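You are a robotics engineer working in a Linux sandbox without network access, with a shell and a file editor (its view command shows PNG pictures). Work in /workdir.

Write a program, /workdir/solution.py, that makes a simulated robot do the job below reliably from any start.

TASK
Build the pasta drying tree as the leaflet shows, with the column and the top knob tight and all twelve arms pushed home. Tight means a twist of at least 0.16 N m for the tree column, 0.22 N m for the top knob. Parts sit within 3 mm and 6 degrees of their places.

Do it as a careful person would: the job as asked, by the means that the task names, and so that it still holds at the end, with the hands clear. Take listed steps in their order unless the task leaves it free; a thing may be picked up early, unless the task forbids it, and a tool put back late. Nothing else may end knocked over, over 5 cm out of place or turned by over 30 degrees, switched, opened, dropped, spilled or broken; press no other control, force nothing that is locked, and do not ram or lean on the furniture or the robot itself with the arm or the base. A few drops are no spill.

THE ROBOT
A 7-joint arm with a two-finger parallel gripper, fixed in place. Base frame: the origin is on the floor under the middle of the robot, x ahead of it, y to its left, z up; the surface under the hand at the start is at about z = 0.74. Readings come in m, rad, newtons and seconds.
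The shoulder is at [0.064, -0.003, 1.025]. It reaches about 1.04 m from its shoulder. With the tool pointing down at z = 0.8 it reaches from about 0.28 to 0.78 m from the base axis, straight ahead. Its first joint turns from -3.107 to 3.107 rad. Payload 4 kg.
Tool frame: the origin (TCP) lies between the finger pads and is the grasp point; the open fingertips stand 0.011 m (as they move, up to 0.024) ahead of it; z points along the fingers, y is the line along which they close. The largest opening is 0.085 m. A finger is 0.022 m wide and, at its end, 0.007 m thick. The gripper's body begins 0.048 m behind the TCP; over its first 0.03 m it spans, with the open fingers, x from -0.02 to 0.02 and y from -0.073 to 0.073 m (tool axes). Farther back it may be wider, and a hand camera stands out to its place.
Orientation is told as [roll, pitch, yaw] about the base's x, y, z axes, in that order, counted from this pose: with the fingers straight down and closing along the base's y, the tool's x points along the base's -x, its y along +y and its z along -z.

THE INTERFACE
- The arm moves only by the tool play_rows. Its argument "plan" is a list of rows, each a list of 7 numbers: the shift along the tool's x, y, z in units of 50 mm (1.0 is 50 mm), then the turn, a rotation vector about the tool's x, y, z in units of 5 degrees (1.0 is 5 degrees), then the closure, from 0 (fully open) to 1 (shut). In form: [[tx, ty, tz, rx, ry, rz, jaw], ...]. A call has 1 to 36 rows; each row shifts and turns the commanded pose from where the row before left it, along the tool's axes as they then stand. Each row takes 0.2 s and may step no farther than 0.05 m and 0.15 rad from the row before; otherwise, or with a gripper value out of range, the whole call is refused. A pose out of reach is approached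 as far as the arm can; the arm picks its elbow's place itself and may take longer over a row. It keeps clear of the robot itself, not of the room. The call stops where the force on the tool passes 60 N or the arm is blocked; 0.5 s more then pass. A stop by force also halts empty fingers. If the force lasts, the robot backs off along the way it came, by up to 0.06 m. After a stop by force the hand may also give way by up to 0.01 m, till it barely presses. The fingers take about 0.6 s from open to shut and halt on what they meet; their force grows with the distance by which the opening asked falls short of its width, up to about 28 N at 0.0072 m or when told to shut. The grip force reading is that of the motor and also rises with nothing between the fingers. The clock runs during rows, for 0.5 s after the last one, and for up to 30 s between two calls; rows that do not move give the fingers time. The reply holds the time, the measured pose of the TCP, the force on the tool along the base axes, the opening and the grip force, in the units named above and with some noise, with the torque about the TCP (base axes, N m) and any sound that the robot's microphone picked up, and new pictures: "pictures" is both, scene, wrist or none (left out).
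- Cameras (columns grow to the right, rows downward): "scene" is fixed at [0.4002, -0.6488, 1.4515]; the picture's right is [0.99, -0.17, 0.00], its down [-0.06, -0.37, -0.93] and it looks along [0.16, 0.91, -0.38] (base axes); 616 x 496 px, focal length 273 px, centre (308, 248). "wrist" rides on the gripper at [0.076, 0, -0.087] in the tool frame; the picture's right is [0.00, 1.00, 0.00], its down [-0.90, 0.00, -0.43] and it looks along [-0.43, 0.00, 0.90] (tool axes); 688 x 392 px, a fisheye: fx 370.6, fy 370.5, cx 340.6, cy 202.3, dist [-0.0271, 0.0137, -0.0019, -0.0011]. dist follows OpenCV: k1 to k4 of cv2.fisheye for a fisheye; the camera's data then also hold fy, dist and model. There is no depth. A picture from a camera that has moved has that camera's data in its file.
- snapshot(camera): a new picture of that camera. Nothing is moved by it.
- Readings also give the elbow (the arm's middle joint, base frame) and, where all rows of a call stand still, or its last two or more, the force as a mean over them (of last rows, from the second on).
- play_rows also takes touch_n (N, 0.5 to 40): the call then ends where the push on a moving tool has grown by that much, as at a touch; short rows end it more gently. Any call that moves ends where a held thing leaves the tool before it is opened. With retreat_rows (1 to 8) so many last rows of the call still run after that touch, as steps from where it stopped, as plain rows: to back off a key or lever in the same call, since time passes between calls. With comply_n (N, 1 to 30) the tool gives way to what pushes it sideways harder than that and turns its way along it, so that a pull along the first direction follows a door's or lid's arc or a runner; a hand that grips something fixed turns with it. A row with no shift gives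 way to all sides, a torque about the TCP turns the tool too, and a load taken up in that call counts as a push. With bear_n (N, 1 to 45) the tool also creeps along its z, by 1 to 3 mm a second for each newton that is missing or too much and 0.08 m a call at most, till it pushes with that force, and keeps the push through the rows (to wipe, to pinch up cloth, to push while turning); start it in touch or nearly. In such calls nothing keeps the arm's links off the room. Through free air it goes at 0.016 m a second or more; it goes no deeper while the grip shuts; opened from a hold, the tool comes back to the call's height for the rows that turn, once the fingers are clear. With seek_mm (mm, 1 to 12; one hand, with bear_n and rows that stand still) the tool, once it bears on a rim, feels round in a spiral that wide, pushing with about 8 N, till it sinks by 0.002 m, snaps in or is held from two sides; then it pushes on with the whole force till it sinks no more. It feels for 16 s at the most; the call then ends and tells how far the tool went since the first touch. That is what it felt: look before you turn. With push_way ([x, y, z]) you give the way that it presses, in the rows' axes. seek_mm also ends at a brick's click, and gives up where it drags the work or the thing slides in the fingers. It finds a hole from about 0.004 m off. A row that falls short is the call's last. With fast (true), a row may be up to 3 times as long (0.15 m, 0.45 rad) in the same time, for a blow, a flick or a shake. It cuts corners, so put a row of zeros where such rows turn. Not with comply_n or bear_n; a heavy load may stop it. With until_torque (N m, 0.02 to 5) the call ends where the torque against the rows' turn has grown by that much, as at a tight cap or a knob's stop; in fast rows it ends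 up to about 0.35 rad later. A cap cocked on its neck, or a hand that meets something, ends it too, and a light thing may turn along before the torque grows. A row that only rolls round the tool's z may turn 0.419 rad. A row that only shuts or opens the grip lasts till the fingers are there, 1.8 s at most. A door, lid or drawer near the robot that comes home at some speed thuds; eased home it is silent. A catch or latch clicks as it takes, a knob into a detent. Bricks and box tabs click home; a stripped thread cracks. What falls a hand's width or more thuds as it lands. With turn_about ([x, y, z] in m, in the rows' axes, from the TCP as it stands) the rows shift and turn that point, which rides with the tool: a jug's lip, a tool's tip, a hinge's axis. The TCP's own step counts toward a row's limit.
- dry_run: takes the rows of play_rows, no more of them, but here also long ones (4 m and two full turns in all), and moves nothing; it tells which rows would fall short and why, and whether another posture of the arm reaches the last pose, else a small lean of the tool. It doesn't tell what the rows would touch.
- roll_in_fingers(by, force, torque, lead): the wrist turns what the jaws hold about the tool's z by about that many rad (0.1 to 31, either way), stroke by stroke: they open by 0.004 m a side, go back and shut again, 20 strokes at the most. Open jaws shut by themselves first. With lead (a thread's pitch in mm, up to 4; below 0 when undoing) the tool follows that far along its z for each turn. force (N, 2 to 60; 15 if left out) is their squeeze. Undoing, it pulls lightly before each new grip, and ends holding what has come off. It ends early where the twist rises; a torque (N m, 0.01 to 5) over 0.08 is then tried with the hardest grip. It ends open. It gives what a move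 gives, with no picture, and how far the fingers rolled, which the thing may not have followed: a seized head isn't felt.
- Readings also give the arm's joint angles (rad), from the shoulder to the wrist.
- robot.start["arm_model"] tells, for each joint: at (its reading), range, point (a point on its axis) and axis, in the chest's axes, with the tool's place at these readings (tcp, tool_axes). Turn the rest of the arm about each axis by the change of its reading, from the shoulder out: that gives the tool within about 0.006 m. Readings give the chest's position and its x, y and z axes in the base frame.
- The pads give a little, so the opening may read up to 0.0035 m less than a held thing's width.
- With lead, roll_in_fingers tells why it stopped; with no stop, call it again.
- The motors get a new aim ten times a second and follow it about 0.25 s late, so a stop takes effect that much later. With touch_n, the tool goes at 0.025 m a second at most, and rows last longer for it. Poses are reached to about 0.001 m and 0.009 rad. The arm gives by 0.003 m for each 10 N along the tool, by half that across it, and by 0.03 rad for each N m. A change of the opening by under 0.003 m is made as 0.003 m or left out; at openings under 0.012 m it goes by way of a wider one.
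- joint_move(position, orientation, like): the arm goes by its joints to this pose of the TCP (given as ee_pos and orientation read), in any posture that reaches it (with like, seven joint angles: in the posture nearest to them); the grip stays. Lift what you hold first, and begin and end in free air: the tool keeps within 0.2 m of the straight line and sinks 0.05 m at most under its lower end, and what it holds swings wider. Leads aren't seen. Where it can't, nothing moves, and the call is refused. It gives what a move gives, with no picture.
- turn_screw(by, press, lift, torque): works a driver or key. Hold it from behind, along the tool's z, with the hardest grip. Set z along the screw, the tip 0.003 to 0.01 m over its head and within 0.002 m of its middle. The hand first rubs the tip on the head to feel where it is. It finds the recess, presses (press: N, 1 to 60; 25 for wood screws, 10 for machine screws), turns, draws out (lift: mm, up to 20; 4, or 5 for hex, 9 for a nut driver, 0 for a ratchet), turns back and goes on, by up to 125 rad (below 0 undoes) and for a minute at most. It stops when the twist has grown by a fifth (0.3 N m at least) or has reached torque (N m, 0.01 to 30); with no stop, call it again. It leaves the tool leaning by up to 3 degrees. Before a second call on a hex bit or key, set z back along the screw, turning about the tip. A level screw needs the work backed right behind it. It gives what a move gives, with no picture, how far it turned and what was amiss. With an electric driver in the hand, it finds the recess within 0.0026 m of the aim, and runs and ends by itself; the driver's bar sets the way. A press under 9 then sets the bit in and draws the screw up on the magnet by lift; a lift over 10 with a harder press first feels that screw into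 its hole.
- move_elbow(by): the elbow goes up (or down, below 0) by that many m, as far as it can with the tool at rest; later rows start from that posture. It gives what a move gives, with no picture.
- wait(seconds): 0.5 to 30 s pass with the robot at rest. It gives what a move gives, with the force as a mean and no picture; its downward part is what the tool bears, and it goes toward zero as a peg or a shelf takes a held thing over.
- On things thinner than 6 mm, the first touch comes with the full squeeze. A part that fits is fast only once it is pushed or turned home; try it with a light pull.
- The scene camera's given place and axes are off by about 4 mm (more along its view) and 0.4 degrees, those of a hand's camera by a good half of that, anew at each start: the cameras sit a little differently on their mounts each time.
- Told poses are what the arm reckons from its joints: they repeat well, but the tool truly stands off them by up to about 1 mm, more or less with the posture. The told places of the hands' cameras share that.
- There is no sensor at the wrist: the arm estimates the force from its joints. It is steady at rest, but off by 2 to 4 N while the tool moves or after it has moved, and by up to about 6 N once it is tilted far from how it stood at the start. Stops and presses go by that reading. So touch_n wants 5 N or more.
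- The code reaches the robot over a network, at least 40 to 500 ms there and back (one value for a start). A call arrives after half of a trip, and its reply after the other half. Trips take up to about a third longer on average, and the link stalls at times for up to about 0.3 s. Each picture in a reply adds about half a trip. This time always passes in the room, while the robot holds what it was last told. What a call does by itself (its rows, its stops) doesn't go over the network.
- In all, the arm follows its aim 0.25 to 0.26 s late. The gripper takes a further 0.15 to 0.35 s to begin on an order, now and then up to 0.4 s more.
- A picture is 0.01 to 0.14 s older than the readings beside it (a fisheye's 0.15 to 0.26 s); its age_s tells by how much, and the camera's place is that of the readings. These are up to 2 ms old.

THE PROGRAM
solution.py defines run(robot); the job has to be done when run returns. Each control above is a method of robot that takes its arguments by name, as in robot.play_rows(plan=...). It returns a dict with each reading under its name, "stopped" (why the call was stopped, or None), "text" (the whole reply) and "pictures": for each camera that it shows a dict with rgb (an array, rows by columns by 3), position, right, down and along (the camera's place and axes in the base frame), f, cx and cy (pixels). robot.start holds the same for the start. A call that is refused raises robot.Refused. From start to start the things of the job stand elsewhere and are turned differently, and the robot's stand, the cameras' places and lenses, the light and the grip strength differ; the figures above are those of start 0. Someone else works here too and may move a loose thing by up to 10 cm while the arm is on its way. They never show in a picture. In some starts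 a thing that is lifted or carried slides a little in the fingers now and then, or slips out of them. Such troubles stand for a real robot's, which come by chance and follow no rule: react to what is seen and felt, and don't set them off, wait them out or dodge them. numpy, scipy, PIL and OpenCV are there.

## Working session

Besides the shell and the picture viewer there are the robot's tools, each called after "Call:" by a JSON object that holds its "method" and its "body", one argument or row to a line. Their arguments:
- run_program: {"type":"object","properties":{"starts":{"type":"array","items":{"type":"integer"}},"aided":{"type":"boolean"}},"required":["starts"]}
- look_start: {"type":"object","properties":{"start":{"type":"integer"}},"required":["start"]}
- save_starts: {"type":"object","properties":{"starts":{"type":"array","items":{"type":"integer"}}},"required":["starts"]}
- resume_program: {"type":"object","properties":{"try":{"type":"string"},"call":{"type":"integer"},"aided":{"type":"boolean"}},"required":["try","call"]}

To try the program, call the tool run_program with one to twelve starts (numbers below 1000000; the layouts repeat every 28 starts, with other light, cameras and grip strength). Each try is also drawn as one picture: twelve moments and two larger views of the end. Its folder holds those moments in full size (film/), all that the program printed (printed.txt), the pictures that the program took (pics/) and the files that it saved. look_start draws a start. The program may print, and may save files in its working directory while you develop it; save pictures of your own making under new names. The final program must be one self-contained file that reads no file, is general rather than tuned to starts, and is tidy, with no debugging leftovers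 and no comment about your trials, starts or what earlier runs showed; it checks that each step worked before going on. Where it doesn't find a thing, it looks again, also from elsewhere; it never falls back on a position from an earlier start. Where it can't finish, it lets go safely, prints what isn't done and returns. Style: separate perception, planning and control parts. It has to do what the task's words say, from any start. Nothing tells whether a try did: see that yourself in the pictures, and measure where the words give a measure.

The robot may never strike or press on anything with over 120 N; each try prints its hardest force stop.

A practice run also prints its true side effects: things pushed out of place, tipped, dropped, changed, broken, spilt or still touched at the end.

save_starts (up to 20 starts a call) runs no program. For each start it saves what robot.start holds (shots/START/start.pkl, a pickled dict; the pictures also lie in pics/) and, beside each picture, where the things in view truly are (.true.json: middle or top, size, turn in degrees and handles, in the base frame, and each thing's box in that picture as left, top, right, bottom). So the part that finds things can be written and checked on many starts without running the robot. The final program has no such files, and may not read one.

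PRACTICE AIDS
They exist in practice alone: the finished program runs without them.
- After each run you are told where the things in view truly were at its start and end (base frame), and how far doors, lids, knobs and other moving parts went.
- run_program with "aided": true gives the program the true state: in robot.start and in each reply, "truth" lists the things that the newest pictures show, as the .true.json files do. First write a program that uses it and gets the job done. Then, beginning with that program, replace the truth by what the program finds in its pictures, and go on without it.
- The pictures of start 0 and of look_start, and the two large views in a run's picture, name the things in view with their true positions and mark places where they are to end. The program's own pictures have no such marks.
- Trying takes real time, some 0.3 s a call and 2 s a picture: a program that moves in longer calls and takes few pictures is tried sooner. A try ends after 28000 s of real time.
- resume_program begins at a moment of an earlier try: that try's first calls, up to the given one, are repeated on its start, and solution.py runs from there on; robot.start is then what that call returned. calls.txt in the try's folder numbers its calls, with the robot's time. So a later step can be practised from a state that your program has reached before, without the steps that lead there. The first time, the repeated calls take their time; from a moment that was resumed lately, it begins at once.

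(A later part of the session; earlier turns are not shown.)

```bash
cd /workdir; cat src/00_head.py src/10_geometry.py
```

```text
"""Builds the pasta drying tree of the leaflet.

Order of the leaflet: column on the marble base; three times a hub and a spacer, each hub
turned 30 degrees further anticlockwise; the top knob; four arms per hub, from the bottom up.

Parts of this file: dimensions, geometry, perception, planning, control, the job.
All lengths are in metres, angles in radians, and places in the robot's base frame.
"""
import contextlib
import copy
import functools
import itertools
from dataclasses import dataclass, field, replace

import cv2
import numpy as np
from scipy import ndimage
from scipy.spatial.transform import Rotation

# ======================================================================================
# Dimensions
# ======================================================================================


@dataclass(frozen=True)
class Kind:
    """A kind of part. All are round about their own z axis, which starts at their foot."""
    name: str
    colour: str
    profile: tuple          # (height, radius) along the outline of the coloured portion
    blocks: tuple           # (from, to, radius) of the cylinders that enclose the whole part
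    grip_width: float = 0.0
    reversible: bool = False
    slope: float = 0.0      # how its axis rises when it lies on its side

    @property
    def length(self):
        return self.blocks[-1][1]

    @property
    def radius(self):
        return max(block[2] for block in self.blocks)


BASE = Kind("base", "white", ((0.021, 0.085), (0.024, 0.082)), ((0, 0.024, 0.085), (0.024, 0.038, 0.005)))
COLUMN = Kind("column", "wood",
              ((0, 0.026), (0.008, 0.026), (0.022, 0.015), (0.108, 0.015), (0.116, 0.02), (0.12, 0.02)),
              ((0, 0.02, 0.026), (0.02, 0.11, 0.015), (0.11, 0.12, 0.02), (0.12, 0.28, 0.004)), 0.030, False, -0.06)
ROD = Kind("rod", "usable", ((0, 0.004), (0.16, 0.004)), ((0, 0.16, 0.004),), 0.008)
HUB = Kind("hub", "brown", ((0, 0.028), (0.028, 0.028)), ((0, 0.028, 0.028),), 0.056, True)
SPACER = Kind("spacer", "wood", ((0, 0.014), (0.02, 0.014)), ((0, 0.02, 0.014),), 0.028, True)
KNOB = Kind("knob", "green",
            ((0, 0.012), (0.008, 0.012), (0.012, 0.0154), (0.018, 0.0175), (0.024, 0.0175), (0.030, 0.0154),
             (0.035, 0.011), (0.039, 0.003)), ((0, 0.039, 0.018),), 0.034)
ARM = Kind("arm", "wood", ((0, 0.0045), (0.0015, 0.006), (0.1585, 0.006), (0.16, 0.0045)),
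           ((0, 0.16, 0.006),), 0.012, True)

KIT = {COLUMN: 1, HUB: 3, SPACER: 3, KNOB: 1, ARM: 12}

TABLE_Z = 0.74
BASE_HEIGHT, SHOULDER_HEIGHT = 0.024, 0.12
HOLE_RADIUS, HOLE_BOTTOM = 0.0066, 0.0095
KNOB_CENTRE, THREAD_PITCH = 0.021, 0.00125
FREE_DROP = 0.0085          # how far the column and the knob go over their screws before the threads meet
PROTRUSION = 0.0022         # how far an arm may be seen to stand out and still count as home
HUB_STAGGER, ARM_DROOP = np.radians(30), np.radians(3.5)
COLUMN_TORQUE, KNOB_TORQUE = 0.16, 0.22
RACK_LENGTH, RACK_WIDTH, RACK_HEIGHT, RACK_FLOOR, RAIL_OFFSET = 0.26, 0.12, 0.022, 0.006, 0.052
LEAFLET_WIDTH, LEAFLET_HEIGHT, LEAFLET_LEAN = 0.42, 0.30, 0.33

MAX_OPENING, PAD_WIDTH, PAD_CENTRE, SET_DOWN_GAP = 0.0853, 0.022, 0.018, 0.005
CAMERA_PLACE = np.array([0.076, 0.0, -0.087])
CAMERA_REACH = np.radians(52.5)     # how far off the tool's z the hand camera sees, past the fingers

UP = np.array([0.0, 0.0, 1.0])
TOOL_DOWN = np.diag([-1.0, 1.0, -1.0])
FELL_SHORT = "it fell short"
TORQUE_MET = "torque"       # the word in the reason of every stop at a torque that was asked for


class Trouble(Exception):
    """A step did not work; the message says what was seen or felt."""


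class NoWay(Trouble):
    """A pose cannot be reached."""


class Lost(Trouble):
    """A thing is not where it was last seen."""


class BadGrip(Trouble):
    """The part in the hand cannot be fitted as it is held."""


# ======================================================================================
# Geometry
# ======================================================================================

def unit(v):
    v = np.asarray(v, float)
    return v / np.maximum(np.linalg.norm(v, axis=-1, keepdims=True), 1e-12)


def dot(a, b):
    return np.sum(a * b, axis=-1)


def ramp(x, low, high):
    """0 up to low and 1 from high on; high may be the smaller one."""
    return np.clip((x - low) / (high - low), 0, 1)


def wrap(angle, period=2 * np.pi):
    return (np.asarray(angle) + period / 2) % period - period / 2


def heading(angle):
    """Level unit vector(s) at this angle from the x axis."""
    angle = np.asarray(angle, float)
    return np.stack([np.cos(angle), np.sin(angle), np.zeros_like(angle)], -1)


def bearing(v):
    return np.arctan2(v[..., 1], v[..., 0])


def at_height(point, z):
    return np.array([point[0], point[1], z], float)


def level_distance(a, b):
    return np.hypot(a[..., 0] - b[..., 0], a[..., 1] - b[..., 1])


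def about(axis, angle):
    """Rotation matrix, or stack of them, about the coordinate axis 0, 1 or 2."""
    angle = np.asarray(angle, float)
    i, j = (axis + 1) % 3, (axis + 2) % 3
    m = np.zeros(angle.shape + (3, 3))
    m[..., axis, axis] = 1.0
    m[..., i, i] = m[..., j, j] = np.cos(angle)
    m[..., j, i] = np.sin(angle)
    m[..., i, j] = -np.sin(angle)
    return m


def turn_matrix(rotvec):
    return Rotation.from_rotvec(rotvec).as_matrix()


def turn_vector(matrix):
    return Rotation.from_matrix(matrix).as_rotvec()


def axes_along(direction):
    """Axes whose z is this direction and whose y is level."""
    return about(2, bearing(direction)) @ about(1, np.arccos(np.clip(unit(direction)[2], -1, 1)))


def tool_axes(camera_side, lean=0.0):
    """Axes of the downward tool with the hand camera towards the bearing camera_side.

    A positive lean moves the wrist to the camera's side.
    """
    return about(2, camera_side) @ about(1, lean) @ about(0, np.pi)


@dataclass
class Pose:
    """A place and axes (columns); both may be stacks."""
    p: np.ndarray
    R: np.ndarray

    def __matmul__(self, other):
        return Pose(self.p + (self.R @ other.p[..., None])[..., 0], self.R @ other.R)

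    def __getitem__(self, index):
        return Pose(self.p[index], self.R[index])

    def inverse(self):
        back = np.swapaxes(self.R, -1, -2)
        return Pose(-(back @ self.p[..., None])[..., 0], back)

    @property
    def axis(self):
        return self.R[..., 2]

    def world(self, local):
        return self.p + np.asarray(local) @ self.R.T

    def local(self, point):
        return (np.asarray(point) - self.p) @ self.R

    def shifted(self, by):
        return Pose(self.p + by, self.R)

    def advanced(self, distance):
        """Shifted along its own z."""
        return self.shifted(distance * self.axis)

    def turned(self, centre, rotvec):
        m = turn_matrix(rotvec)
        return Pose(centre + m @ (self.p - centre), m @ self.R)

    def towards(self, other, fraction):
        step = turn_vector(other.R @ self.R.T)
        return Pose(self.p + fraction * (other.p - self.p), turn_matrix(fraction * step) @ self.R)

    def gap(self, other):
        return (float(np.linalg.norm(other.p - self.p)),
                float(np.linalg.norm(turn_vector(other.R @ self.R.T))))


def upright(place, yaw=0.0):
    return Pose(np.asarray(place, float), about(2, yaw))


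def spin(angle):
    """The pure turn(s) about z."""
    return Pose(np.zeros(np.shape(angle) + (3,)), about(2, angle))


def stack(poses):
    return Pose(np.array([s.p for s in poses]), np.array([s.R for s in poses]))


def holding(local, point, R):
    """The pose with axes R that brings its point local to point."""
    return Pose(np.asarray(point) - R @ np.asarray(local), R)


def cylinder_distance(local, low, high, radius):
    radial = np.hypot(local[..., 0], local[..., 1]) - radius
    axial = np.abs(local[..., 2] - (low + high) / 2) - (high - low) / 2
    return np.hypot(np.maximum(radial, 0), np.maximum(axial, 0)) + np.minimum(np.maximum(radial, axial), 0)


@dataclass(eq=False)
class Part:
    """A part with the pose of its foot; support is the share of its outline that was seen."""
    kind: Kind
    pose: Pose
    support: float = 0.0

    @property
    def middle(self):
        return self.pose.advanced(self.kind.length / 2).p

    @property
    def standing(self):
        return self.pose.axis[2] > 0.9

    @property
    def plumb(self):
        return self.pose.axis[2] > 0.9999

    def reversed(self):
        return self.pose @ Pose(self.kind.length * UP, about(0, np.pi))

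    def core(self):
        """Points along the axis of the coloured portion."""
        return self.pose.world(np.outer(np.linspace(0.1, 0.9, 7) * self.kind.profile[-1][0], UP))

    def distance(self, pts):
        local = self.pose.local(pts)
        return np.min([cylinder_distance(local, *block) for block in self.kind.blocks], axis=0)

    def hulls(self):
        """Sets of points whose convex hulls enclose the part."""
        round_ = heading(np.linspace(0, 2 * np.pi, 12, endpoint=False))
        return [self.pose.world(np.vstack([(radius + 0.003) * round_ + z * UP for z in np.linspace(low, high, 4)]))
                for low, high, radius in self.kind.blocks]

    def spheres(self):
        """Rows of (x, y, z, radius) that enclose the part."""
        rows = []
        for low, high, radius in self.kind.blocks:
            inset = min(radius, high - low) / 2
            heights = np.linspace(low + inset, high - inset, int((high - low) / max(radius, 0.008) / 1.5) + 1)
            rows += [(*self.pose.advanced(z).p, radius) for z in heights]
        return np.array(rows)


def lying(kind, ground, yaw):
    """A part on its side, with the middle of its coloured portion over this point of the ground."""
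    heights, radii = np.array(kind.profile).T
    centre = heights[-1] / 2
    rise = np.max(radii * np.cos(kind.slope) - (heights - centre) * np.sin(kind.slope))
    return Part(kind, holding(centre * UP, ground + rise * UP, axes_along(heading(yaw) + np.tan(kind.slope) * UP)))


def stacked(parts):
    """One part with the outline of these parts, which stand one on the other."""
    foot = parts[0].pose.p
    profile = [(z + part.pose.p[2] - foot[2], radius) for part in parts for z, radius in part.kind.profile]
    profile = tuple((z + 1e-5 * i, radius) for i, (z, radius) in enumerate(profile))
    return Part(Kind("tree", "timber", profile, ((0, profile[-1][0], HUB.radius),)), upright(foot))


def stack_height(level):
    """The height of the foot of a hub; for level 3 that of the knob."""
    return TABLE_Z + BASE_HEIGHT + SHOULDER_HEIGHT + level * (HUB.length + SPACER.length)


def hole_poses(hub_pose):
    """The poses of level arms that are fully in the four holes of a hub."""
    ways = heading(bearing(hub_pose.R[:, 0]) + np.arange(4) * np.pi / 2)
    return [Pose(hub_pose.advanced(HUB.length / 2).p + HOLE_BOTTOM * way, axes_along(way)) for way in ways]


def hanging(hole, swing=0.0):
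    """An arm in the hole with this pose; it droops in its socket, and may be swung aside."""
    mouth = hole.advanced(HUB.radius - HOLE_BOTTOM).p
    return Part(ARM, hole.turned(mouth, ARM_DROOP * np.cross(UP, hole.axis) + swing * UP))


@dataclass(eq=False)
class Box:
    pose: Pose
    half: np.ndarray

    def distance(self, pts):
        d = np.abs(self.pose.local(pts)) - self.half
        return np.linalg.norm(np.maximum(d, 0), axis=-1) + np.minimum(d.max(-1), 0)

    def hulls(self):
        return [self.pose.world(self.half * list(itertools.product(np.linspace(-1, 1, 5), repeat=3)))]

    def covers(self, pts, margin=0.0):
        """Whether the points lie over or under this upright box, widened by the margin."""
        return np.all(np.abs(self.pose.local(pts)[..., :2]) < self.half[:2] + margin, axis=-1)


@dataclass(eq=False)
class Wall:
    """Everything behind a plane."""
    point: np.ndarray
    normal: np.ndarray

    def distance(self, pts):
        return (pts - self.point) @ self.normal


def fingertip_reach(opening):
    """How far the fingertips stand ahead of the TCP; the fingers swing on 57.5 mm links."""
    return float(np.sqrt(0.0575 ** 2 - (opening / 2 - 0.0057) ** 2)) - 0.033
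```

```bash
cd /workdir; cat src/20_views.py
```

```text
# ======================================================================================
# Perception: pictures and colours
# ======================================================================================

def tints(rgb):
    """Yellowness and redness as logarithms of channel ratios, and the brightness."""
    logs = np.log(rgb + 4.0)
    return logs[..., 1] - logs[..., 2], logs[..., 0] - logs[..., 1], rgb.mean(-1)


class HandCamera:
    """What holds for all pictures of the hand camera: its mounting error and its colour cast."""

    def __init__(self):
        self.mount = upright(np.zeros(3))
        self.table_tint = None

    def learn_tint(self, pictures):
        """Takes the colour of the table, the bluest large thing in view, as the reference."""
        pixels = np.vstack([cv2.blur(p["rgb"], (3, 3))[::3, ::3].reshape(-1, 3) for p in pictures])
        yellow, red, light = tints(pixels[pixels.max(1) < 250].astype(np.float32))
        warmth = np.where(light > 85, yellow + red, np.nan)
        table = warmth < np.nanpercentile(warmth, 12) + 0.09
        self.table_tint = float(np.median(yellow[table])), float(np.median(red[table]))


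class View:
    """A picture of the hand camera, with the maps of its colours."""

    def __init__(self, camera, picture, opening):
        self.camera, self.picture = camera, picture
        self.told = Pose(np.array(picture["position"], float),
                         np.array([picture[name] for name in ("right", "down", "along")], float).T)
        self.focal = picture["f"]
        self.rgb = cv2.GaussianBlur(picture["rgb"].astype(np.float32), (0, 0), 0.6)
        self.maps = self.classify()
        self.maps["usable"] = self.beside_fingers(opening)

    @property
    def pose(self):
        return self.told @ self.camera.mount

    def classify(self):
        yellow, red, light = tints(self.rgb)
        yellow, red = yellow - self.camera.table_tint[0], red - self.camera.table_tint[1]
        warm, green, shade = yellow + red, (yellow - red) / 2, ramp(light, 75, 45)
        pink = cv2.GaussianBlur(red - yellow, (0, 0), 0.6)
        wood = ramp(yellow, 0.2, 0.3) * ramp(red, 0.52, 0.46) * ramp(red, 0.0, 0.08) * ramp(light, 40, 60)
        brown = ramp(red + 0.2 * shade, 0.38, 0.48) * ramp(yellow + 0.1 * shade, 0.18, 0.28) * ramp(light, 190, 160)
        return {
            "table": ramp(warm, 0.17, 0.11) * ramp(green, 0.055, 0.035) * ramp(light, 50, 70),
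            "white": ramp(warm, 0.10, 0.16) * ramp(yellow, 0.30, 0.22) * ramp(light, 120, 160),
            "wood": wood,
            "lit wood": wood * light * np.exp(3 * (pink + 0.25)),
            "pink": pink,
            "brown": brown,
            "timber": np.maximum(wood, brown),
            "green": ramp(red, -0.05, -0.13) * ramp(yellow, 0.08, 0.16),
            "light": light,
            "rgb": self.rgb,
            "look": np.dstack([yellow, red, 0.35 * np.log(light + 20)]),
        }

    def beside_fingers(self, opening):
        """1 for the pixels that the fingers and their links do not hide."""
        mask = np.ones(self.rgb.shape[:2], np.float32)
        tip, inner = fingertip_reach(opening), opening / 2
        axes = about(1, -0.445) @ about(2, np.pi / 2)
        camera = Pose(CAMERA_PLACE, axes) @ self.camera.mount
        pad = (0.012, (-0.0015, 0.009), (0.001, -0.04))
        back = (0.012, (0.0, 0.015), (-0.017, -0.04))
        joint = (0.02, (0.001, 0.017), (-0.037, -0.06))
        link = (0.02, (0.001, 0.033), (-0.047, -0.06))
        knuckle = (0.02, (0.001, 0.05), (-0.057, -0.066))
        for side, (depth, across, along) in itertools.product((-1, 1), (pad, back, joint, link, knuckle)):
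            corners = np.array(list(itertools.product((-depth, 0, depth), across, along))) + (0, inner, tip)
            pixels = self.pixels(camera.local(corners * (1, side, 1)))
            cv2.fillConvexPoly(mask, cv2.convexHull(np.round(pixels).astype(np.int32)), 0.0)
        mask[[0, -1]] = mask[:, [0, -1]] = 0
        return mask

    def without(self, shapes):
        """This view with the pixels that the shapes take up marked as unusable."""
        other, mask = copy.copy(self), self.maps["usable"].copy()
        for points in itertools.chain(*(shape.hulls() for shape in shapes)):
            cv2.fillConvexPoly(mask, cv2.convexHull(np.round(self.project(points)).astype(np.int32)), 0.0)
        other.maps = {**self.maps, "usable": mask}
        return other

    def pixels(self, local):
        """Where points in the camera's axes show in the fisheye picture."""
        p = self.picture
        off = np.maximum(np.hypot(local[..., 0], local[..., 1]), 1e-9)
        angle = np.minimum(np.arctan2(off, local[..., 2]), 1.4)
        scale = angle * np.polyval([*p["dist"][::-1], 1.0], angle ** 2) / off
        return np.stack([p["cx"] + p["f"] * scale * local[..., 0], p["cy"] + p["fy"] * scale * local[..., 1]], -1)

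    def project(self, pts):
        return self.pixels(self.pose.local(pts)).astype(np.float32)

    def read(self, name, pixels):
        """A map's values at a two-dimensional array of pixels; 0 outside the picture."""
        return cv2.remap(self.maps[name], pixels, None, cv2.INTER_LINEAR)

    def shows(self, pts):
        return self.read("usable", self.project(np.reshape(pts, (1, -1, 3))))[0] > 0.99


# ======================================================================================
# Perception: fitting the outlines of parts
# ======================================================================================

def silhouette(kind, eye):
    """Points on the outline of a part seen from eye, and the outward directions; in its frame."""
    profile = np.array([(kind.profile[0][0], 0), *kind.profile, (kind.profile[-1][0], 0)])
    steps = np.diff(profile, axis=0)
    faces = unit(np.c_[steps[:, 0], -steps[:, 1]])
    round_ = heading(np.linspace(0, 2 * np.pi, max(28, int(kind.radius / 0.0007)), endpoint=False))
    points, outward = [], []
    for (height, radius), before, after in zip(profile[1:-1], faces, faces[1:]):
        rim = radius * round_ + height * UP
        one, two = (face[0] * round_ + face[1] * UP for face in (before, after))
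        across = unit(np.cross(np.cross(UP, round_), eye - rim))
        on_edge = dot(one, eye - rim) * dot(two, eye - rim) < 0
        points.append(rim[on_edge])
        outward.append((across * np.sign(dot(across, one + two))[:, None])[on_edge])
    for start, step, (out, up) in zip(profile[1:-2], steps[1:-1], faces[1:-1]):
        count = int(np.hypot(*step) / max(0.002, kind.length / 70))
        height, radius = (start + np.outer((np.arange(count) + 0.5) / max(count, 1), step)).T
        cosine = (radius - up / out * (eye[2] - height)) / max(np.hypot(eye[0], eye[1]), 1e-6)
        real = np.abs(cosine) < 1
        for side in (-1, 1):
            radial = heading(bearing(eye) + side * np.arccos(cosine[real]))
            points.append(radius[real, None] * radial + height[real, None] * UP)
            outward.append(out * radial + up * UP)
    points, outward = np.vstack(points), np.vstack(outward)
    free = ~ray_meets(kind, eye, points + 0.0007 * outward)
    return points[free], outward[free]


def ray_meets(kind, eye, through):
    """Whether the rays from eye through these points meet the part; in its frame."""
    heights, radii = np.array(kind.profile).T
    ray = through - eye
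    nearest = -(ray[:, :2] @ eye[:2]) / np.maximum(dot(ray[:, :2], ray[:, :2]), 1e-12)
    rise = np.where(np.abs(ray[:, 2:]) < 1e-9, 1e-9, ray[:, 2:])
    probes = eye + np.c_[nearest, (heights - eye[2]) / rise][..., None] * ray[:, None]
    within = np.abs(probes[..., 2] - (heights[0] + heights[-1]) / 2) <= np.ptp(heights) / 2 + 1e-6
    return np.any(within & (np.hypot(probes[..., 0], probes[..., 1]) < np.interp(probes[..., 2], heights, radii)), 1)


@dataclass
class Edges:
    """Outline points of a part in one view, and how many pixels further out an edge was found."""
    view: View
    points: np.ndarray
    outward: np.ndarray
    offset: np.ndarray
    strength: np.ndarray

    @property
    def pixel_size(self):
        return np.linalg.norm(self.points - self.view.pose.p, axis=1) / self.view.focal

    @property
    def hits(self):
        """For each point, how well it lies on an edge."""
        return self.strength * ramp(np.abs(self.offset) - 0.0004 / self.pixel_size, 1.6, 0.9)


def find_edges(part, view, window):
    """Looks for the part's edge within window of where its outline should be; None if out of view."""
    eye = view.pose.p
    points, outward = silhouette(part.kind, part.pose.local(eye))
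    points, outward = part.pose.world(points), outward @ part.pose.R.T
    shown = view.shows(points) if len(points) else []
    if np.sum(shown) < 8:
        return None
    points, outward = points[shown], outward[shown]
    size = np.linalg.norm(points - eye, axis=1) / view.focal
    reach = max(2.5, window / np.median(size))
    steps = np.arange(-np.ceil(reach) - 3, np.ceil(reach) + 3.1, 0.5)
    pixels = view.project(points[:, None] + steps[:, None] * (size[:, None] * outward)[:, None])
    look, rgb, own, usable = (view.read(name, pixels) for name in ("look", "rgb", part.kind.colour, "usable"))
    change, slope = (np.linalg.norm(values[:, 7:-3] - values[:, 3:-7], axis=-1) for values in (look, rgb))
    inside, outside = np.maximum(own[:, :-10], own[:, 2:-8]), own[:, 10:]
    change *= 1 - 0.5 * outside
    if part.kind is ARM:    # against a rack an arm may show by nothing but its pinker hue
        pink = view.read("pink", pixels)
        fading = np.clip(1.2 * (pink[:, :-10] - pink[:, 7:-3]), 0, 0.1) * outside * own[:, 7:-3]
        change, slope = np.maximum(change, fading), np.maximum(slope, 600 * fading)
    response = change * inside * (usable[:, :-10] * usable[:, 10:] > 0.99)
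    steps = steps[5:-5]
    best = np.clip(np.argmax(response * np.exp(-0.6 * (steps / reach) ** 2), 1), 1, len(steps) - 2)
    rows, near = np.arange(len(points))[:, None], np.clip(best[:, None] + np.arange(-4, 5), 0, len(steps) - 1)
    peak = slope[rows, near]
    peak = np.maximum(peak - 0.6 * peak.max(1, keepdims=True), 1e-9)
    offset = dot(peak, steps[near]) / peak.sum(1)
    return Edges(view, points, outward, offset, ramp(response[rows[:, 0], best], 0.015, 0.06))


def stretch_support(part, views, bounds, least_points):
    """The share of the outline that lies on edges: in all, and in each well-seen stretch between the bounds."""
    found = [edges for view in views if (edges := find_edges(part, view, 0)) is not None]
    if not found:
        return 0.0, []
    hits = np.concatenate([edges.hits for edges in found])
    stretch = np.digitize(part.pose.local(np.vstack([edges.points for edges in found]))[:, 2], bounds)
    well_seen = [i for i, least in enumerate(least_points) if np.sum(stretch == i) >= least]
    return hits.mean(), [hits[stretch == i].mean() for i in well_seen]


def support(part, views):
    """The share of the outline that lies on edges; an arm also needs some in each of its stretches."""
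    whole, stretches = stretch_support(part, views, (0.002, 0.03, 0.13, 0.158), (6, 16, 16, 16, 6))
    return float(min(whole, 0.25 + min(stretches, default=0.0)) if part.kind is ARM else whole)


def freedom(shifts=(), turns=()):
    """The ways in which a fit may move a thing: columns of (shift, turn), each one deviation long."""
    return np.array([[*s, 0, 0, 0] for s in shifts] + [[0, 0, 0, *t] for t in turns], float).reshape(-1, 6).T


def sliding(deviation):
    return freedom(deviation * np.eye(3)[:2])


def floating(part, shift, tilt):
    return freedom(np.diag(np.broadcast_to(shift, 3)), np.broadcast_to(tilt, 2)[:, None] * part.pose.R.T[:2])


class OutlineFit:
    """Moves parts, and on request the camera's mount, until their outlines lie on edges."""

    MOUNT_FREEDOM = freedom(np.diag((0.002, 0.002, 0.006)), 0.004 * np.eye(3))
    EDGE_NOISE, INDEPENDENT_POINTS = 0.5, 12

    def __init__(self, parts, freedoms, views, calibrate=False):
        self.parts, self.views, self.camera = parts, views, views[0].camera
        self.freedoms = list(freedoms) + [self.MOUNT_FREEDOM if calibrate else freedom()]
        ends = np.cumsum([0] + [f.shape[1] for f in self.freedoms])
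        self.slots = [slice(a, b) for a, b in zip(ends, ends[1:])]
        self.moved = np.zeros(ends[-1] + len(parts))
        self.swell = ends[-1]

    def run(self, window):
        for scale in (1, 0.7, 0.4, 0.2, 0, 0):
            found = [(i, edges) for i, part in enumerate(self.parts) for view in self.views
                     if (edges := find_edges(part, view, scale * window)) is not None]
            if not found:
                break
            self.apply(self.solve(found, scale * window))
        for part in self.parts:
            part.support = support(part, self.views)

    def solve(self, found, window):
        """The robust least-squares step, in deviations, towards the edges."""
        rows, offsets, weights, spreads = [], [], [], []
        for i, edges in found:
            eye, count = edges.view.pose, len(edges.points)
            slope = edges.outward / edges.pixel_size[:, None]
            by_part = np.c_[slope, np.cross(edges.points - self.parts[i].middle, slope)]
            by_camera = -np.c_[slope @ eye.R, np.cross(edges.points - eye.p, slope) @ eye.R]
            row = np.zeros((count, len(self.moved)))
            row[:, self.slots[i]] = by_part @ self.freedoms[i]
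            row[:, self.slots[-1]] = by_camera @ self.freedoms[-1]
            row[:, self.swell + i] = self.EDGE_NOISE
            rows.append(row)
            offsets.append(edges.offset - self.EDGE_NOISE * self.moved[self.swell + i])
            weights.append(edges.strength * min(1, self.INDEPENDENT_POINTS / count) / self.EDGE_NOISE ** 2)
            spreads.append(np.maximum(0.8, 0.4 * window / edges.pixel_size))
        rows, offsets, weights, spreads = map(np.concatenate, (rows, offsets, weights, spreads))
        step = np.zeros(len(self.moved))
        for slack in (3, 2, 1, 1, 1):
            weighted = rows.T * (weights / (1 + ((offsets - rows @ step) / (slack * spreads)) ** 2) ** 2)
            step = np.linalg.solve(weighted @ rows + np.eye(len(step)), weighted @ offsets - self.moved)
        return step

    def apply(self, step):
        self.moved += step
        twists = [f @ step[slot] for f, slot in zip(self.freedoms, self.slots)]
        for part, twist in zip(self.parts, twists):
            part.pose = part.pose.turned(part.middle, twist[3:]).shifted(twist[:3])
        self.camera.mount = self.camera.mount @ Pose(twists[-1][:3], turn_matrix(twists[-1][3:]))


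def fitted(part, ways, views, window):
    """A copy of the part, fitted to the views."""
    part = replace(part)
    OutlineFit([part], [ways], views).run(window)
    return part


def anywhere(deviation):
    return freedom(np.diag((deviation, deviation, 0.5 * deviation)))


def sighted(part, views, least, trust=0.9):
    """The level shift of an upright part that the views show, or None if none shows it near its place.

    A view from the side is only believed across its line of sight.
    """
    weights, pulls = [], []
    for view in views:
        found = fitted(part, anywhere(0.003), [view], 0.006)
        shift, sight = found.pose.p - part.pose.p, unit(part.middle - view.pose.p)
        trace("   sighted", part.kind.name, found.support, np.array([shift @ unit(np.cross(UP, sight)), shift @ sight, shift[2]]) * 1e3)
        if found.support >= least and np.linalg.norm(shift) < 0.008:
            across = unit(np.cross(UP, sight))
            onward = np.cross(across, UP)
            weights.append(np.outer(across, across) + sight[2] ** 8 * np.outer(onward, onward))
            pulls.append(weights[-1] @ (shift - sight * shift[2] / min(sight[2], -0.5)))
    return np.linalg.solve(sum(weights) + (1 / trust - 1) * np.eye(3), sum(pulls)) if weights else None


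def hinged(part, hinge, shifts, turns):
    """The freedom of a part to shift, and to turn about a point."""
    turns = np.array(turns)
    return np.c_[freedom(shifts), np.c_[np.cross(turns, part.middle - hinge), turns].T]


def best_fit(guesses, ways, views, window, good):
    """The fit of the first guess, unless that is not good and the fit of another one is clearly better."""
    best = None
    for guess in guesses:
        found = fitted(guess, ways(guess), views, window)
        if best is None or found.support > best.support + 0.1:
            best = found
        if best.support >= good:
            break
    return best


def lengthwise_shift(arm, views, reach=0.08, step=0.002):
    """How far to slide an arm along itself onto the stretch that has its colour and its side edges."""
    marks = np.arange(-reach, ARM.length + reach, step)
    bar = Part(replace(ARM, profile=((marks[0], ARM.radius), (marks[-1], ARM.radius))), arm.pose)
    core, evidence = arm.pose.world(np.outer(marks, UP)), np.zeros(len(marks))
    for view in views:
        evidence -= 2 * view.shows(core) * (1 - view.read("wood", view.project(core[None]))[0])
        if edges := find_edges(bar, view, 0):
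            np.add.at(evidence, np.argmin(np.abs(arm.pose.local(edges.points)[:, 2:] - marks), 1), edges.hits - 0.3)
    totals = np.convolve(evidence, np.ones(round(ARM.length / step)), "valid")
    shifts = marks[:len(totals)]
    return shifts[np.argmax(totals - 60 * np.abs(shifts))]


def fitted_lengthwise(part, ways, views):
    """A fitted copy of the part; an arm whose sides fit but not its ends is tried further along as well."""
    first = fitted(part, ways(part), views, 0.006)
    if part.kind is ARM and 0.24 < first.support < 0.7 and abs(shift := lengthwise_shift(first, views)) > 0.004:
        second = fitted(replace(first, pose=first.pose.advanced(shift)), ways(first), views, 0.005)
        return second if second.support > first.support - 0.15 else first
    return first


def fitted_in_hand(part, tool, view, slides=(0.0,), tips=(0.0,)):
    """The best fit of a held part: it may sit aside with the pads, and have slid or tipped between them."""
    side, across, forward = tool.R.T
    pads, axis = tool.advanced(PAD_CENTRE).p, part.pose.axis
    if part.kind is ARM:
        normal = np.cross(across, axis)
        shifts, turns = [0.001 * across, 0.002 * axis, 0.0015 * normal], [0.02 * across, 0.005 * normal]
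    else:
        shifts, turns = [0.001 * across, 0.002 * side, 0.002 * forward], [0.01 * across]
    guesses = [replace(part, pose=part.pose.turned(pads, tip * across).shifted(slide * axis))
               for slide, tip in itertools.product(slides, tips)]
    return best_fit(guesses, lambda guess: hinged(guess, pads, shifts, turns), [view], 0.005, 0.4)


def seen_in_hand(part, tool, view):
    """A held part as the view shows it, however it has slipped; small changes in its distance are not believed."""
    if part.kind is ARM:
        return fitted_in_hand(part, tool, view, (0.0, lengthwise_shift(part, [view])), (0.0, -0.1, 0.1, -0.25, 0.25))
    slides = -np.arange(0, 0.036 if part.kind is COLUMN else 0.015, 0.007)
    found = fitted_in_hand(part, tool, view, slides, (0.0,) if part.kind is COLUMN else (0.0, -0.12, 0.12))
    sight = unit(part.pose.advanced(0.012).p - view.pose.p)
    found.pose = found.pose.shifted(-sight * np.clip((found.pose.p - part.pose.p) @ sight, -0.002, 0.002))
    return found


def sitting_in_hand(arm, tool, view, woodwork):
    """The held arm as the view shows it, or None if its colour or its edges are not about where they should be.

    Edges in front of other woodwork are left out.
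    """
    plain = view.without(woodwork)
    found = fitted_in_hand(arm, tool, plain)
    core = found.pose.world(np.outer(np.arange(0.004, ARM.length - 0.003, 0.001), UP))
    lit = view.shows(core) & (np.linalg.norm(core - tool.advanced(PAD_CENTRE).p, axis=1) > 0.03)
    gaps = np.sum(lit & (view.read("wood", view.project(core[None]))[0] < 0.5))
    _, stretches = stretch_support(found, [plain], (0.002, 0.158), (6, 16, 6))
    trace("   sitting", gaps, np.array(stretches) * 100, arm.pose.local(found.pose.p) * 1e3)
    sits = gaps <= 4 and min(stretches, default=1.0) > 0.35 and np.linalg.norm(found.pose.p - arm.pose.p) < 0.007
    return found if sits else None


def seen_in_hole(hole, views):
    """The arm that hangs in a hole, given by the pose of a level arm that is fully in; it may stand out."""
    way, mouth = hole.axis, hole.advanced(HUB.radius - HOLE_BOTTOM).p
    side = np.cross(UP, way)
    guesses = [hanging(hole.advanced(out), swing) for out in (0, 0.006, 0.012) for swing in (0, -0.05, 0.05)]
    shifts, turns = [0.003 * way, 0.001 * side, 0.0007 * UP], [0.03 * UP, 0.012 * side]
    return best_fit(guesses, lambda guess: hinged(guess, mouth, shifts, turns), views, 0.005, 0.6)


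def laid_down(arm, views):
    """The arm laid level on one of the usual rests, if that fits the views about as well as its own pose."""
    rests = TABLE_Z + np.array([ARM.radius, ARM.radius + RACK_FLOOR, RACK_HEIGHT])
    ends = np.maximum([arm.pose.p[2], arm.reversed().p[2]], rests[0])
    rest = rests[np.argmin(np.abs(rests - ends.mean()))]
    if np.abs(ends - rest).max() < 0.004:
        pose = holding(ARM.length / 2 * UP, at_height(arm.middle, rest), axes_along(at_height(arm.pose.axis, 0)))
        level = fitted(Part(ARM, pose), freedom(0.003 * np.eye(3)[:2], [0.03 * UP]), views, 0.003)
        if level.support > arm.support - 0.15:
            return level
    one, other = at_height(arm.pose.p, ends[0]), at_height(arm.reversed().p, ends[1])
    return replace(arm, pose=Pose(one, axes_along(other - one)))


def likeliest_rest(part, views, ground):
    """The part as it is, upright on this point of the ground, or lying there: whichever fits the views best."""
    def ways(guess):
        return anywhere(0.003) if guess.plumb else floating(guess, (0.005, 0.005, 0.003), 0.12)

    guesses = [part, Part(part.kind, upright(ground), part.support)]
    guesses += [lying(part.kind, ground, yaw) for yaw in np.arange(16) * np.pi / 8]
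    fits = [fitted(guess, ways(guess), views, 0.006) for guess in guesses]
    best = np.argmax([fit.support + 0.12 * guess.plumb + 0.02 * (guess is part) for guess, fit in zip(guesses, fits)])
    trace("   rests", best, np.array([fit.support for fit in fits]) * 100)
    return guesses[best] if guesses[best].plumb else fits[best]


def seen_lying(part, views):
    """A lying part as the views show it."""
    found = fitted_lengthwise(part, lambda guess: floating(guess, (0.005, 0.005, 0.003), 0.04), views)
    return laid_down(found, views) if part.kind is ARM else found


def hole_contrast(hub, view, angles, rise=0.0, width=0.3):
    """How much darker it is just inside than just outside the rims of holes at these angles round a hub.

    Also returns how well the view shows each of these places.
    """
    around, rings = np.linspace(0, 2 * np.pi, 24, endpoint=False), []
    for radius in HOLE_RADIUS * np.array([1 - width, 1 + width]):
        side = HUB.radius * heading(angles[:, None] + np.arcsin(radius * np.cos(around) / HUB.radius))
        pixels = view.project(hub.pose.world(side + (HUB.length / 2 + rise + radius * np.sin(around))[:, None] * UP))
        rings.append((np.log(view.read("light", pixels) + 6), view.read("usable", pixels) > 0.99))
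    shown = rings[0][1] & rings[1][1]
    contrast = (np.clip(rings[1][0] - rings[0][0], -0.6, 0.6) * shown).sum(1) / (shown.sum(1) + 1e-9)
    facing = dot(heading(angles), unit(hub.pose.local(view.pose.p) - HUB.radius * heading(angles)))
    return contrast, ramp(facing, 0.15, 0.8) * ramp(shown.mean(1), 0.6, 1.0)


def summit(score):
    """Weights that pick out the top of a score."""
    return np.maximum(score - 0.8 * score.max(), 1e-12)


def hole_yaw(hub, views):
    """The turn about the hub's axis that brings its x onto a side hole, and the holes' contrast."""
    angles = np.radians(np.arange(0, 360, 0.5))
    total, weight = np.zeros(len(angles)), np.zeros(len(angles))
    for view in views:
        seen_there = fitted(hub, anywhere(0.0015), [view], 0.003)
        contrast, seen = hole_contrast(seen_there, view, angles, width=0.15)
        total, weight = total + seen * contrast, weight + seen
    contrast = total.reshape(4, -1).sum(0) / (weight.reshape(4, -1).sum(0) + 0.2)
    return float(np.angle(summit(contrast) @ np.exp(4j * angles[:len(contrast)])) / 4), float(contrast.max())


def hole_offset(hub, way, view):
    """By what turn round the hub and what rise the hole that faces this way is off its place, or None."""
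    turns, rises = np.radians(np.arange(-12, 12.1, 0.5)), np.arange(-0.004, 0.0041, 0.0004)
    angles = bearing(way @ hub.pose.R) + turns
    contrast, seen = np.array([hole_contrast(hub, view, angles, rise, 0.12) for rise in rises]).transpose(1, 0, 2)
    best = np.unravel_index(np.argmax(contrast * (seen > 0)), contrast.shape)
    trace("   hole", contrast[best], seen[best], np.degrees(turns[best[1]]), rises[best[0]] * 1e3)
    if contrast[best] < 0.2 or seen[best] < 0.4:
        return None
    weights = summit(contrast * (seen > 0))
    return np.average(turns, weights=weights.sum(0)), np.average(rises, weights=weights.sum(1))
```

```bash
cd /workdir; cat src/80_hands.py
```

```text
# ======================================================================================
# Control: handling the parts
# ======================================================================================

class Hands:
    """Picks parts up, fits them and lets them go."""

    STROKE = 0.9

    def __init__(self, arm, eyes):
        self.arm, self.eyes, self.scene, self.planner = arm, eyes, eyes.scene, eyes.planner

    def go(self, pose, opening=None):
        self.arm.travel(pose, self.scene.obstacles(), opening)

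    # ---- taking and leaving

    def fetch(self, kind, targets):
        """Sees to it that a part of this kind is held with a grasp that suits one of the targets."""
        arm, planner = self.arm, self.planner
        if arm.held and arm.held.kind is kind and planner.placings(arm.held, targets, arm.posture()):
            return
        if arm.held:
            self.put_aside()
        placing = planner.placing_table(kind, targets)
        if placing.max() <= 0:
            raise NoWay(f"the place of the {kind.name} cannot be reached")
        for _ in range(4):
            if self.pick_up(kind, placing):
                return
            if self.pick_up(kind, planner.placing_table(kind, planner.free_places(kind, arm.pose.p)[::4])):
                self.put_aside()
            elif parts := self.scene.of_kind(kind):
                self.shove(max(parts, key=self.scene.trust))
            else:
                break
        raise Lost(f"no {kind.name} is seen where it can be picked up")

    def pick_up(self, kind, placing):
        """Picks up a part with a grasp that suits placing; returns whether there was room to take one."""
        arm, planner = self.arm, self.planner
        for _ in range(4):
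            if not (pick := planner.next_pick(kind, placing, arm.posture())):
                break
            trace("pick", kind.name, pick.score, "lean", np.arccos(-pick.grasp.axis[2]), pick.grasp.p * 1e3)
            views = self.examine(pick)
            part = self.eyes.refit(pick.part, views)
            as_thought = abs(part.pose.axis @ pick.part.pose.axis) > 0.95
            if as_thought and (pick := planner.best_pick(part, placing, arm.posture())):
                trace("   anew", pick.score, pick.opening * 1e3, "lean", np.arccos(-pick.grasp.axis[2]), pick.grasp.p * 1e3)
                if kind is HUB:
                    pick = pick.spun(self.eyes.hole_turn(Part(HUB, pick.frame), views) or 0.0)
                self.lift(pick)
                return True
        return False

    def examine(self, pick):
        """Close views of the part to be picked; the last one is from the start of the pick."""
        kind, views = pick.part.kind, []
        start = pick.tool.advanced(-self.planner.BACK_OFF)
        if not pick.part.plumb:
            options = list(itertools.product((-0.09, 0.09, -0.06, 0.06, 0.0), (0.02, 0.07, 0.14)))
            poses = [start.shifted(aside * start.R[:, 1] + rise * UP) for aside, rise in options]
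            costs = [3 * rise - 6 * abs(aside) for aside, rise in options]
            views.append(self.eyes.look_from(poses, costs, pick.opening))
        elif kind is HUB and unit(start.world(CAMERA_PLACE) - pick.part.middle)[2] > 0.75:
            views.append(self.eyes.look_at(pick.part.middle, bearing(start.R[:, 0]), 0.9, 0.18))
        self.go(start, pick.opening)
        return views + [self.eyes.look()]

    def lift(self, pick):
        part, start = pick.part, pick.tool.advanced(-self.planner.BACK_OFF)
        if np.any(np.array([*self.arm.pose.gap(start), abs(self.arm.opening - pick.opening)]) > (0.02, 0.12, 0.005)):
            self.go(start, pick.opening)
        try:
            self.take_hold(part.kind, pick.frame, pick.grasp)
        except Lost:
            self.scene.misses.append(part.middle)
            raise
        self.scene.loose.remove(part)
        self.arm.move(self.arm.aim.shifted(self.planner.LIFT * UP), step=0.012)

    def shove(self, part):
        """Pushes a part that cannot be picked up towards where it can, and looks where it has gone."""
        arm, eyes = self.arm, self.eyes
        part = eyes.refit(part, eyes.look_across(part))
        push, (above, *path) = ShovePlanner(self.planner, part).plan()
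        trace("shove", part.middle * 1e3, path[0].p * 1e3, push.length * push.way * 1e3, push.turn, path[0].R.T.ravel())
        arm.grip(0)
        self.go(above)
        for pose in path:
            if arm.push(pose, step=0.004, touch_n=7):
                break
        trace("shoved", (arm.pose.p - path[-1].p) * 1e3, arm.force)
        arm.move(arm.pose.shifted(-0.004 * push.way))
        arm.move(arm.aim.shifted(above.p - path[0].p))
        eyes.take_stock(eyes.look_across(push.outcome(part)) + eyes.sweep())

    def approach(self, pose):
        """Brings the open fingers round a part, the last stretch ready to stop at a touch."""
        self.arm.move(pose.advanced(-0.03))
        if self.arm.push(pose, step=0.005, touch_n=9) and self.arm.pose.gap(pose)[0] > 0.003:
            self.arm.move(pose.advanced(-0.05))
            raise Lost("the fingers met something on their way to a part")

    def close_on(self, kind, opening=0.0):
        self.arm.grip(opening)
        if not self.arm.grips(kind):
            width = self.arm.opening
            self.let_go(kind)
            raise Lost(f"the fingers closed to {1000 * width:.0f} mm and not on the {kind.name}")

    def take_hold(self, kind, frame, hold):
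        """Grasps a part with this pose, so that it can be carried."""
        self.approach(frame @ hold)
        self.close_on(kind)
        error = (frame @ hold).inverse() @ self.arm.pose
        self.arm.held = Held(kind, hold @ Pose(error.p * (1, 0, 1), about(1, turn_vector(error.R)[1])))

    def let_go(self, kind):
        """Opens the fingers and draws them back."""
        self.arm.held = None
        self.arm.grip(open_width(kind))
        self.arm.move(self.arm.aim.advanced(-self.planner.RETREAT), step=0.012)

    def bring(self, targets):
        """Carries the held part to the way in of one of the targets; returns the part's pose at that target."""
        held = self.arm.held
        for target, frame in self.planner.placings(held, targets, self.arm.posture())[:6]:
            with contextlib.suppress(NoWay):
                self.go((frame @ held.grasp).shifted(target.way_out))
                return frame
        raise BadGrip(f"the {held.kind.name} cannot be brought to its place as it is held")

    def put_aside(self):
        """Sets the held part down on a free spot of the table; on its side if it cannot be stood up as it is held."""
        arm, held = self.arm, self.arm.held
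        try:
            frame = self.bring(self.planner.free_places(held.kind, arm.pose.p))
        except BadGrip:
            frame = self.bring(self.planner.free_places(held.kind, arm.pose.p, on_side=True))
        arm.move((frame @ held.grasp).shifted(0.03 * UP), step=0.012)
        arm.push((frame @ held.grasp).shifted(-(SET_DOWN_GAP + 0.003) * UP), step=0.004, touch_n=6)
        arm.push(arm.pose.shifted(0.002 * UP))
        self.scene.loose.append(Part(held.kind, frame.shifted(-SET_DOWN_GAP * UP), 1.0))
        self.let_go(held.kind)

    # ---- the parts on the axis of the tree

    def foot_height(self):
        return self.arm.load().pose.p[2]

    def hover(self, target, post, in_doubt):
        """Brings the held part over the post, which has to be seen there; returns the part's pose at the target."""
        def centred(pose):
            return Pose(self.scene.on_axis(pose.p[2]), pose.R)

        frame = self.bring([replace(target, pose=centred(target.pose))])
        if self.eyes.sight_post(replace(post, pose=centred(post.pose)), in_doubt):
            frame = self.bring([replace(target, pose=centred(target.pose))])
        return centred(frame)

    def find_post(self, frame, top, tries):
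        """Lowers the held part until the post with this top is in its bore.

        Returns the tool's pose for the part at the frame, or None if the bore was not found.
        The knob has to sink the furthest, because the rim of its bore also lets it sink when it is held askew.
        """
        arm, inside = self.arm, top - frame.p[2]
        enough = 0.75 * inside if arm.held.kind is KNOB else min(0.009, inside / 2)
        across = unit(at_height(arm.pose.R[:, 1], 0))
        for offset in search_offsets(0.0018 * np.cross(UP, across), 0.0018 * across, tries):
            seated = (frame @ arm.held.grasp).shifted(offset)
            above = seated.shifted((inside + 0.005) * UP)
            arm.move(above)
            arm.push(above.shifted(-min(0.02, inside + 0.0115) * UP), step=0.003, touch_n=6)
            trace("peck", offset * 1e3, (self.foot_height() - top) * 1e3, arm.force)
            if self.foot_height() < top - enough:
                return seated
            if self.foot_height() > top + 0.003:
                break
            arm.move(above)
        arm.move(above.shifted(0.02 * UP))
        return None

    def lower(self, seated, rest):
        """Lowers the held part along its post until something bears it at about this height."""
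        for _ in range(3):
            self.arm.push(seated.shifted(-0.007 * UP), step=0.005, touch_n=8)
            if self.foot_height() < rest + 0.006:
                break

    def mount(self, kind, post, rest, yaw=0.0):
        """Fetches a part and leaves it on the post, with its foot at the height rest."""
        arm, top = self.arm, post.pose.p[2] + post.kind.length
        clear = top + (0.045 if kind is COLUMN else 0.025)
        target = Target(upright(self.scene.on_axis(rest), yaw), (clear - rest) * UP, kind is HUB)
        self.fetch(kind, [target])
        frame = target.pose
        try:
            for in_doubt, tries in ((False, 5), (True, 25)):
                frame = self.hover(target, post, in_doubt)
                if seated := self.find_post(frame, top, tries):
                    break
            else:
                raise BadGrip(f"the {kind.name} does not go on its post")
            if top - rest > FREE_DROP + 0.001:
                self.lower(seated, rest)
            trace("rest", (self.foot_height() - rest) * 1e3, arm.force)
            if self.foot_height() < rest - 0.0045:
                arm.move(arm.pose.shifted((clear - self.foot_height()) * UP))
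                raise Lost(f"there is nothing under the {kind.name}")
            arm.push(arm.pose.shifted(0.0012 * UP))
        except Lost:
            if arm.held or level_distance(arm.pose.p, frame.p) > 0.05:
                raise
        self.scene.mounted.append(Part(kind, frame))
        self.let_go(kind)

    def reach_round(self, part, holds, turn):
        """Brings the open fingers round a mounted part for turning it; earlier holds are preferred."""
        frame, hold = self.planner.mounted_grip(
            part, stack(holds), 0.1 * np.arange(len(holds)), self.arm.posture(), turn)
        self.go((frame @ hold).advanced(-self.planner.RETREAT), max(open_width(part.kind), 0.04))
        self.approach(frame @ hold)
        return frame, hold

    def turn_hub(self, hub, turn):
        """Turns a hub that sits on the rod."""
        holds = [grasp(HUB, lean, -0.005, level, high)
                 for lean, level in ((1.4, 0.013), (1.2, 0.01), (1.0, 0.007), (0.8, 0.004)) for high in (False, True)]
        frame, hold = self.reach_round(hub, holds, turn)
        self.close_on(HUB)
        self.arm.play([frame @ spin(angle) @ hold for angle in np.linspace(0, turn, int(abs(turn) / 0.06) + 2)[1:]])
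        hub.pose = hub.pose @ spin(turn)
        self.let_go(HUB)

    # ---- the threads

    def spin_down(self, part, hold, seat, torque):
        """Rolls a part down its thread to the height seat; returns whether the twist rose to the torque there.

        The open fingers stay round it.
        """
        left, stop = 2 * np.pi * (part.pose.p[2] - seat) / THREAD_PITCH + 8, None
        self.reach_round(part, [hold], -1.5)
        while left > 2 and not stop:
            self.arm.keep_elbow_up(0.05)
            angle, stop = self.arm.roll(min(left, 12.0), torque)
            left -= max(angle, 1.0)
        part.pose = upright(self.scene.on_axis(seat))
        return TORQUE_MET in (stop or "")

    def screw_knob(self, knob):
        """Screws the knob down and, once it bears its torque, well beyond that; returns whether it is tight."""
        tight = self.spin_down(knob, grasp(KNOB, 0.0, 0.0, KNOB_CENTRE - 0.012), stack_height(3), KNOB_TORQUE)
        if tight:
            self.arm.roll(1.0, 1.5 * KNOB_TORQUE)
        self.let_go(KNOB)
        return tight

    def screw_column(self, column):
        """Spins the column down by its rod and tightens it by its shaft; returns whether it is tight.

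        The torque on a leaning hand is only roughly known. So two short strokes in a row have to meet about twice
        the torque, and a last one goes on until the fingers slip, with a grip too light to turn the base.
        """
        self.spin_down(column, grasp(ROD, 0.0, 0.0, COLUMN.length - 0.035), TABLE_Z + BASE_HEIGHT, 0.1)
        self.let_go(ROD)
        holds = [grasp(COLUMN, lean, -0.009, 0.07) for lean in (0.85, 0.7, 1.1)]
        frame, hold = self.reach_round(column, holds, -self.STROKE)
        turns, firm = [], False
        while not firm and len(turns) < 10 and turns.count(np.inf) < 4:
            turns.append(self.stroke(frame, hold, 1.85 * COLUMN_TORQUE))
            firm = len(turns) > 1 and max(turns[-2:]) < 0.35
        if firm:
            self.stroke(frame, hold, 3.75 * COLUMN_TORQUE, COLUMN.grip_width - 0.005)
        self.let_go(COLUMN)
        return firm

    def stroke(self, frame, hold, torque, opening=0.0):
        """Turns the column slowly and goes back open; returns how soon it met the torque, infinite if it did not."""
        arm = self.arm
        self.close_on(COLUMN, opening)
        stop = arm.play([frame @ spin(-angle) @ hold for angle in np.arange(0.04, self.STROKE, 0.04)],
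                        until_torque=torque)
        turned = -turn_vector(arm.pose.R @ (frame @ hold).R.T)[2]
        trace("tighten", turned, stop, arm.reply["ft_torque"], arm.force, arm.reply["grip_force"])
        arm.grip(open_width(COLUMN))
        arm.play([frame @ spin(-angle) @ hold for angle in np.linspace(turned, 0, int(abs(turned) / 0.1) + 2)[1:]])
        return turned if TORQUE_MET in (stop or "") else np.inf

    # ---- the arms

    def plug_in(self, hub):
        """Fetches an arm and pushes it home in a free hole of the hub."""
        arm, scene = self.arm, self.scene
        targets = [hole_target(hole) for hole in scene.free_holes(hub)]
        self.fetch(ARM, targets)
        self.eyes.look()
        self.eyes.check_held()
        options = self.planner.placings(arm.held, targets, arm.posture())
        if not options:
            raise BadGrip("the arm cannot be brought to a hole as it is held")
        hole = self.eyes.measure_hole(hub, options[0][0].pose.axis)
        frame = self.bring([hole_target(hole)])
        with contextlib.suppress(Lost):
            if not Insertion(arm, frame).from_outside():
                raise Trouble("the arm does not go into its hole")
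        self.release_in(hole)

    def release_in(self, hole):
        """Lets an arm go in a hole and looks whether it is home; if in doubt, also from above."""
        scene = self.scene
        scene.mounted.append(hanging(hole))
        self.let_go(ARM)
        seen = self.eyes.hanging_in(hole, [self.eyes.look()])
        if seen and seen.support > 0.45 and scene.protrusion(seen) < 2 * PROTRUSION:
            scene.mounted[-1] = seen
        else:
            self.eyes.inspect_arms()
            if not any(part.distance(hole.advanced(0.04).p) < 0.004 for part in scene.built(ARM)):
                raise Lost("the arm is not in its hole")

    def push_home(self, part):
        """Takes hold of an arm that stands out of its hole and pushes it to the bottom."""
        holes = [hole for hub in self.scene.built(HUB) for hole in hole_poses(hub.pose)]
        hole = min(holes, key=lambda hole: part.distance(hole.advanced(0.03).p))
        part.support = 0.0
        frame, hold = self.planner.mounted_grip(part, *grasp_choices(ARM), self.arm.posture())
        self.go((frame @ hold).advanced(-self.planner.RETREAT), open_width(ARM))
        self.take_hold(ARM, frame, hold)
        out = max(self.scene.protrusion(part), 0.0)
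        self.scene.mounted.remove(part)
        with contextlib.suppress(Lost):
            Insertion(self.arm, frame.advanced(-out)).from_inside()
        self.release_in(hole)


class Insertion:
    """Pushes the held arm into a hole by feel; frame is its pose at the bottom. Depths count from there outwards.

    Resistance is the force reading plus a share for how far the tool lags behind its aim, which is less noisy.
    """

    OUTSIDE, ENTERED, NEARLY, PRESSED, FORCED = 0.025, 0.014, 0.0025, -0.0025, -0.0065
    STIFFNESS, TOUCH, BOTTOM = 1500.0, 3.9, 4.8

    def __init__(self, arm, frame):
        self.arm, self.way, self.home = arm, frame.axis, frame @ arm.held.grasp
        self.tare()

    def tare(self):
        self.free_force, self.free_lag = self.arm.force, self.arm.pose.p - self.arm.aim.p

    @property
    def depth(self):
        return (self.arm.pose.p - self.free_lag - self.home.p) @ self.way

    def press(self, depth, step=0.002):
        """Aims the tip at this depth; returns the resistance."""
        self.arm.push(self.home.shifted(depth * self.way), step)
        force = self.arm.force - self.free_force
        trace("   press", depth * 1e3, "at", self.depth * 1e3, "F",
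              np.array([force @ self.way, force @ np.cross(UP, self.way), force[2]]))
        return force @ self.way + self.STIFFNESS * (self.depth - depth)

    def give_way(self):
        """Follows the sideways force, which would wedge the arm in the hole."""
        force = self.arm.force - self.free_force
        aside = force - (force @ self.way) * self.way
        self.home = self.home.shifted(0.0004 * max(np.linalg.norm(aside) - 1.5, 0) * unit(aside))

    def ease_off(self):
        """Takes the push off: a tree that is let go while it is tipped flings the arm out."""
        for _ in range(5):
            if self.press(self.depth - 0.0005) < self.TOUCH:
                break

    def from_outside(self):
        """Feels for the hole and pushes on to its bottom; returns whether it got there, else it draws out."""
        first = self.home
        for offset in search_offsets(0.0018 * UP, 0.0018 * np.cross(UP, self.way), 13):
            self.home = first.shifted(offset)
            self.press(self.OUTSIDE, 0.006)
            self.tare()
            trace("probe", offset * 1e3)
            if self.press(self.ENTERED) < self.TOUCH and self.from_inside():
                return True
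            self.press(self.OUTSIDE, 0.005)
        self.press(0.035, 0.006)
        return False

    def from_inside(self):
        """Pushes on until something resists; returns whether that was at the depth of the bottom."""
        for depth in np.arange(self.NEARLY, max(self.depth - 0.002, 2 * self.NEARLY), 0.006)[::-1]:
            self.give_way()
            if (nearly := self.press(depth, 0.004)) > self.TOUCH:
                self.ease_off()
                return False
        self.give_way()
        felt = any(self.press(depth) - nearly > self.BOTTOM for depth in (self.PRESSED, self.FORCED))
        self.ease_off()
        return felt
```

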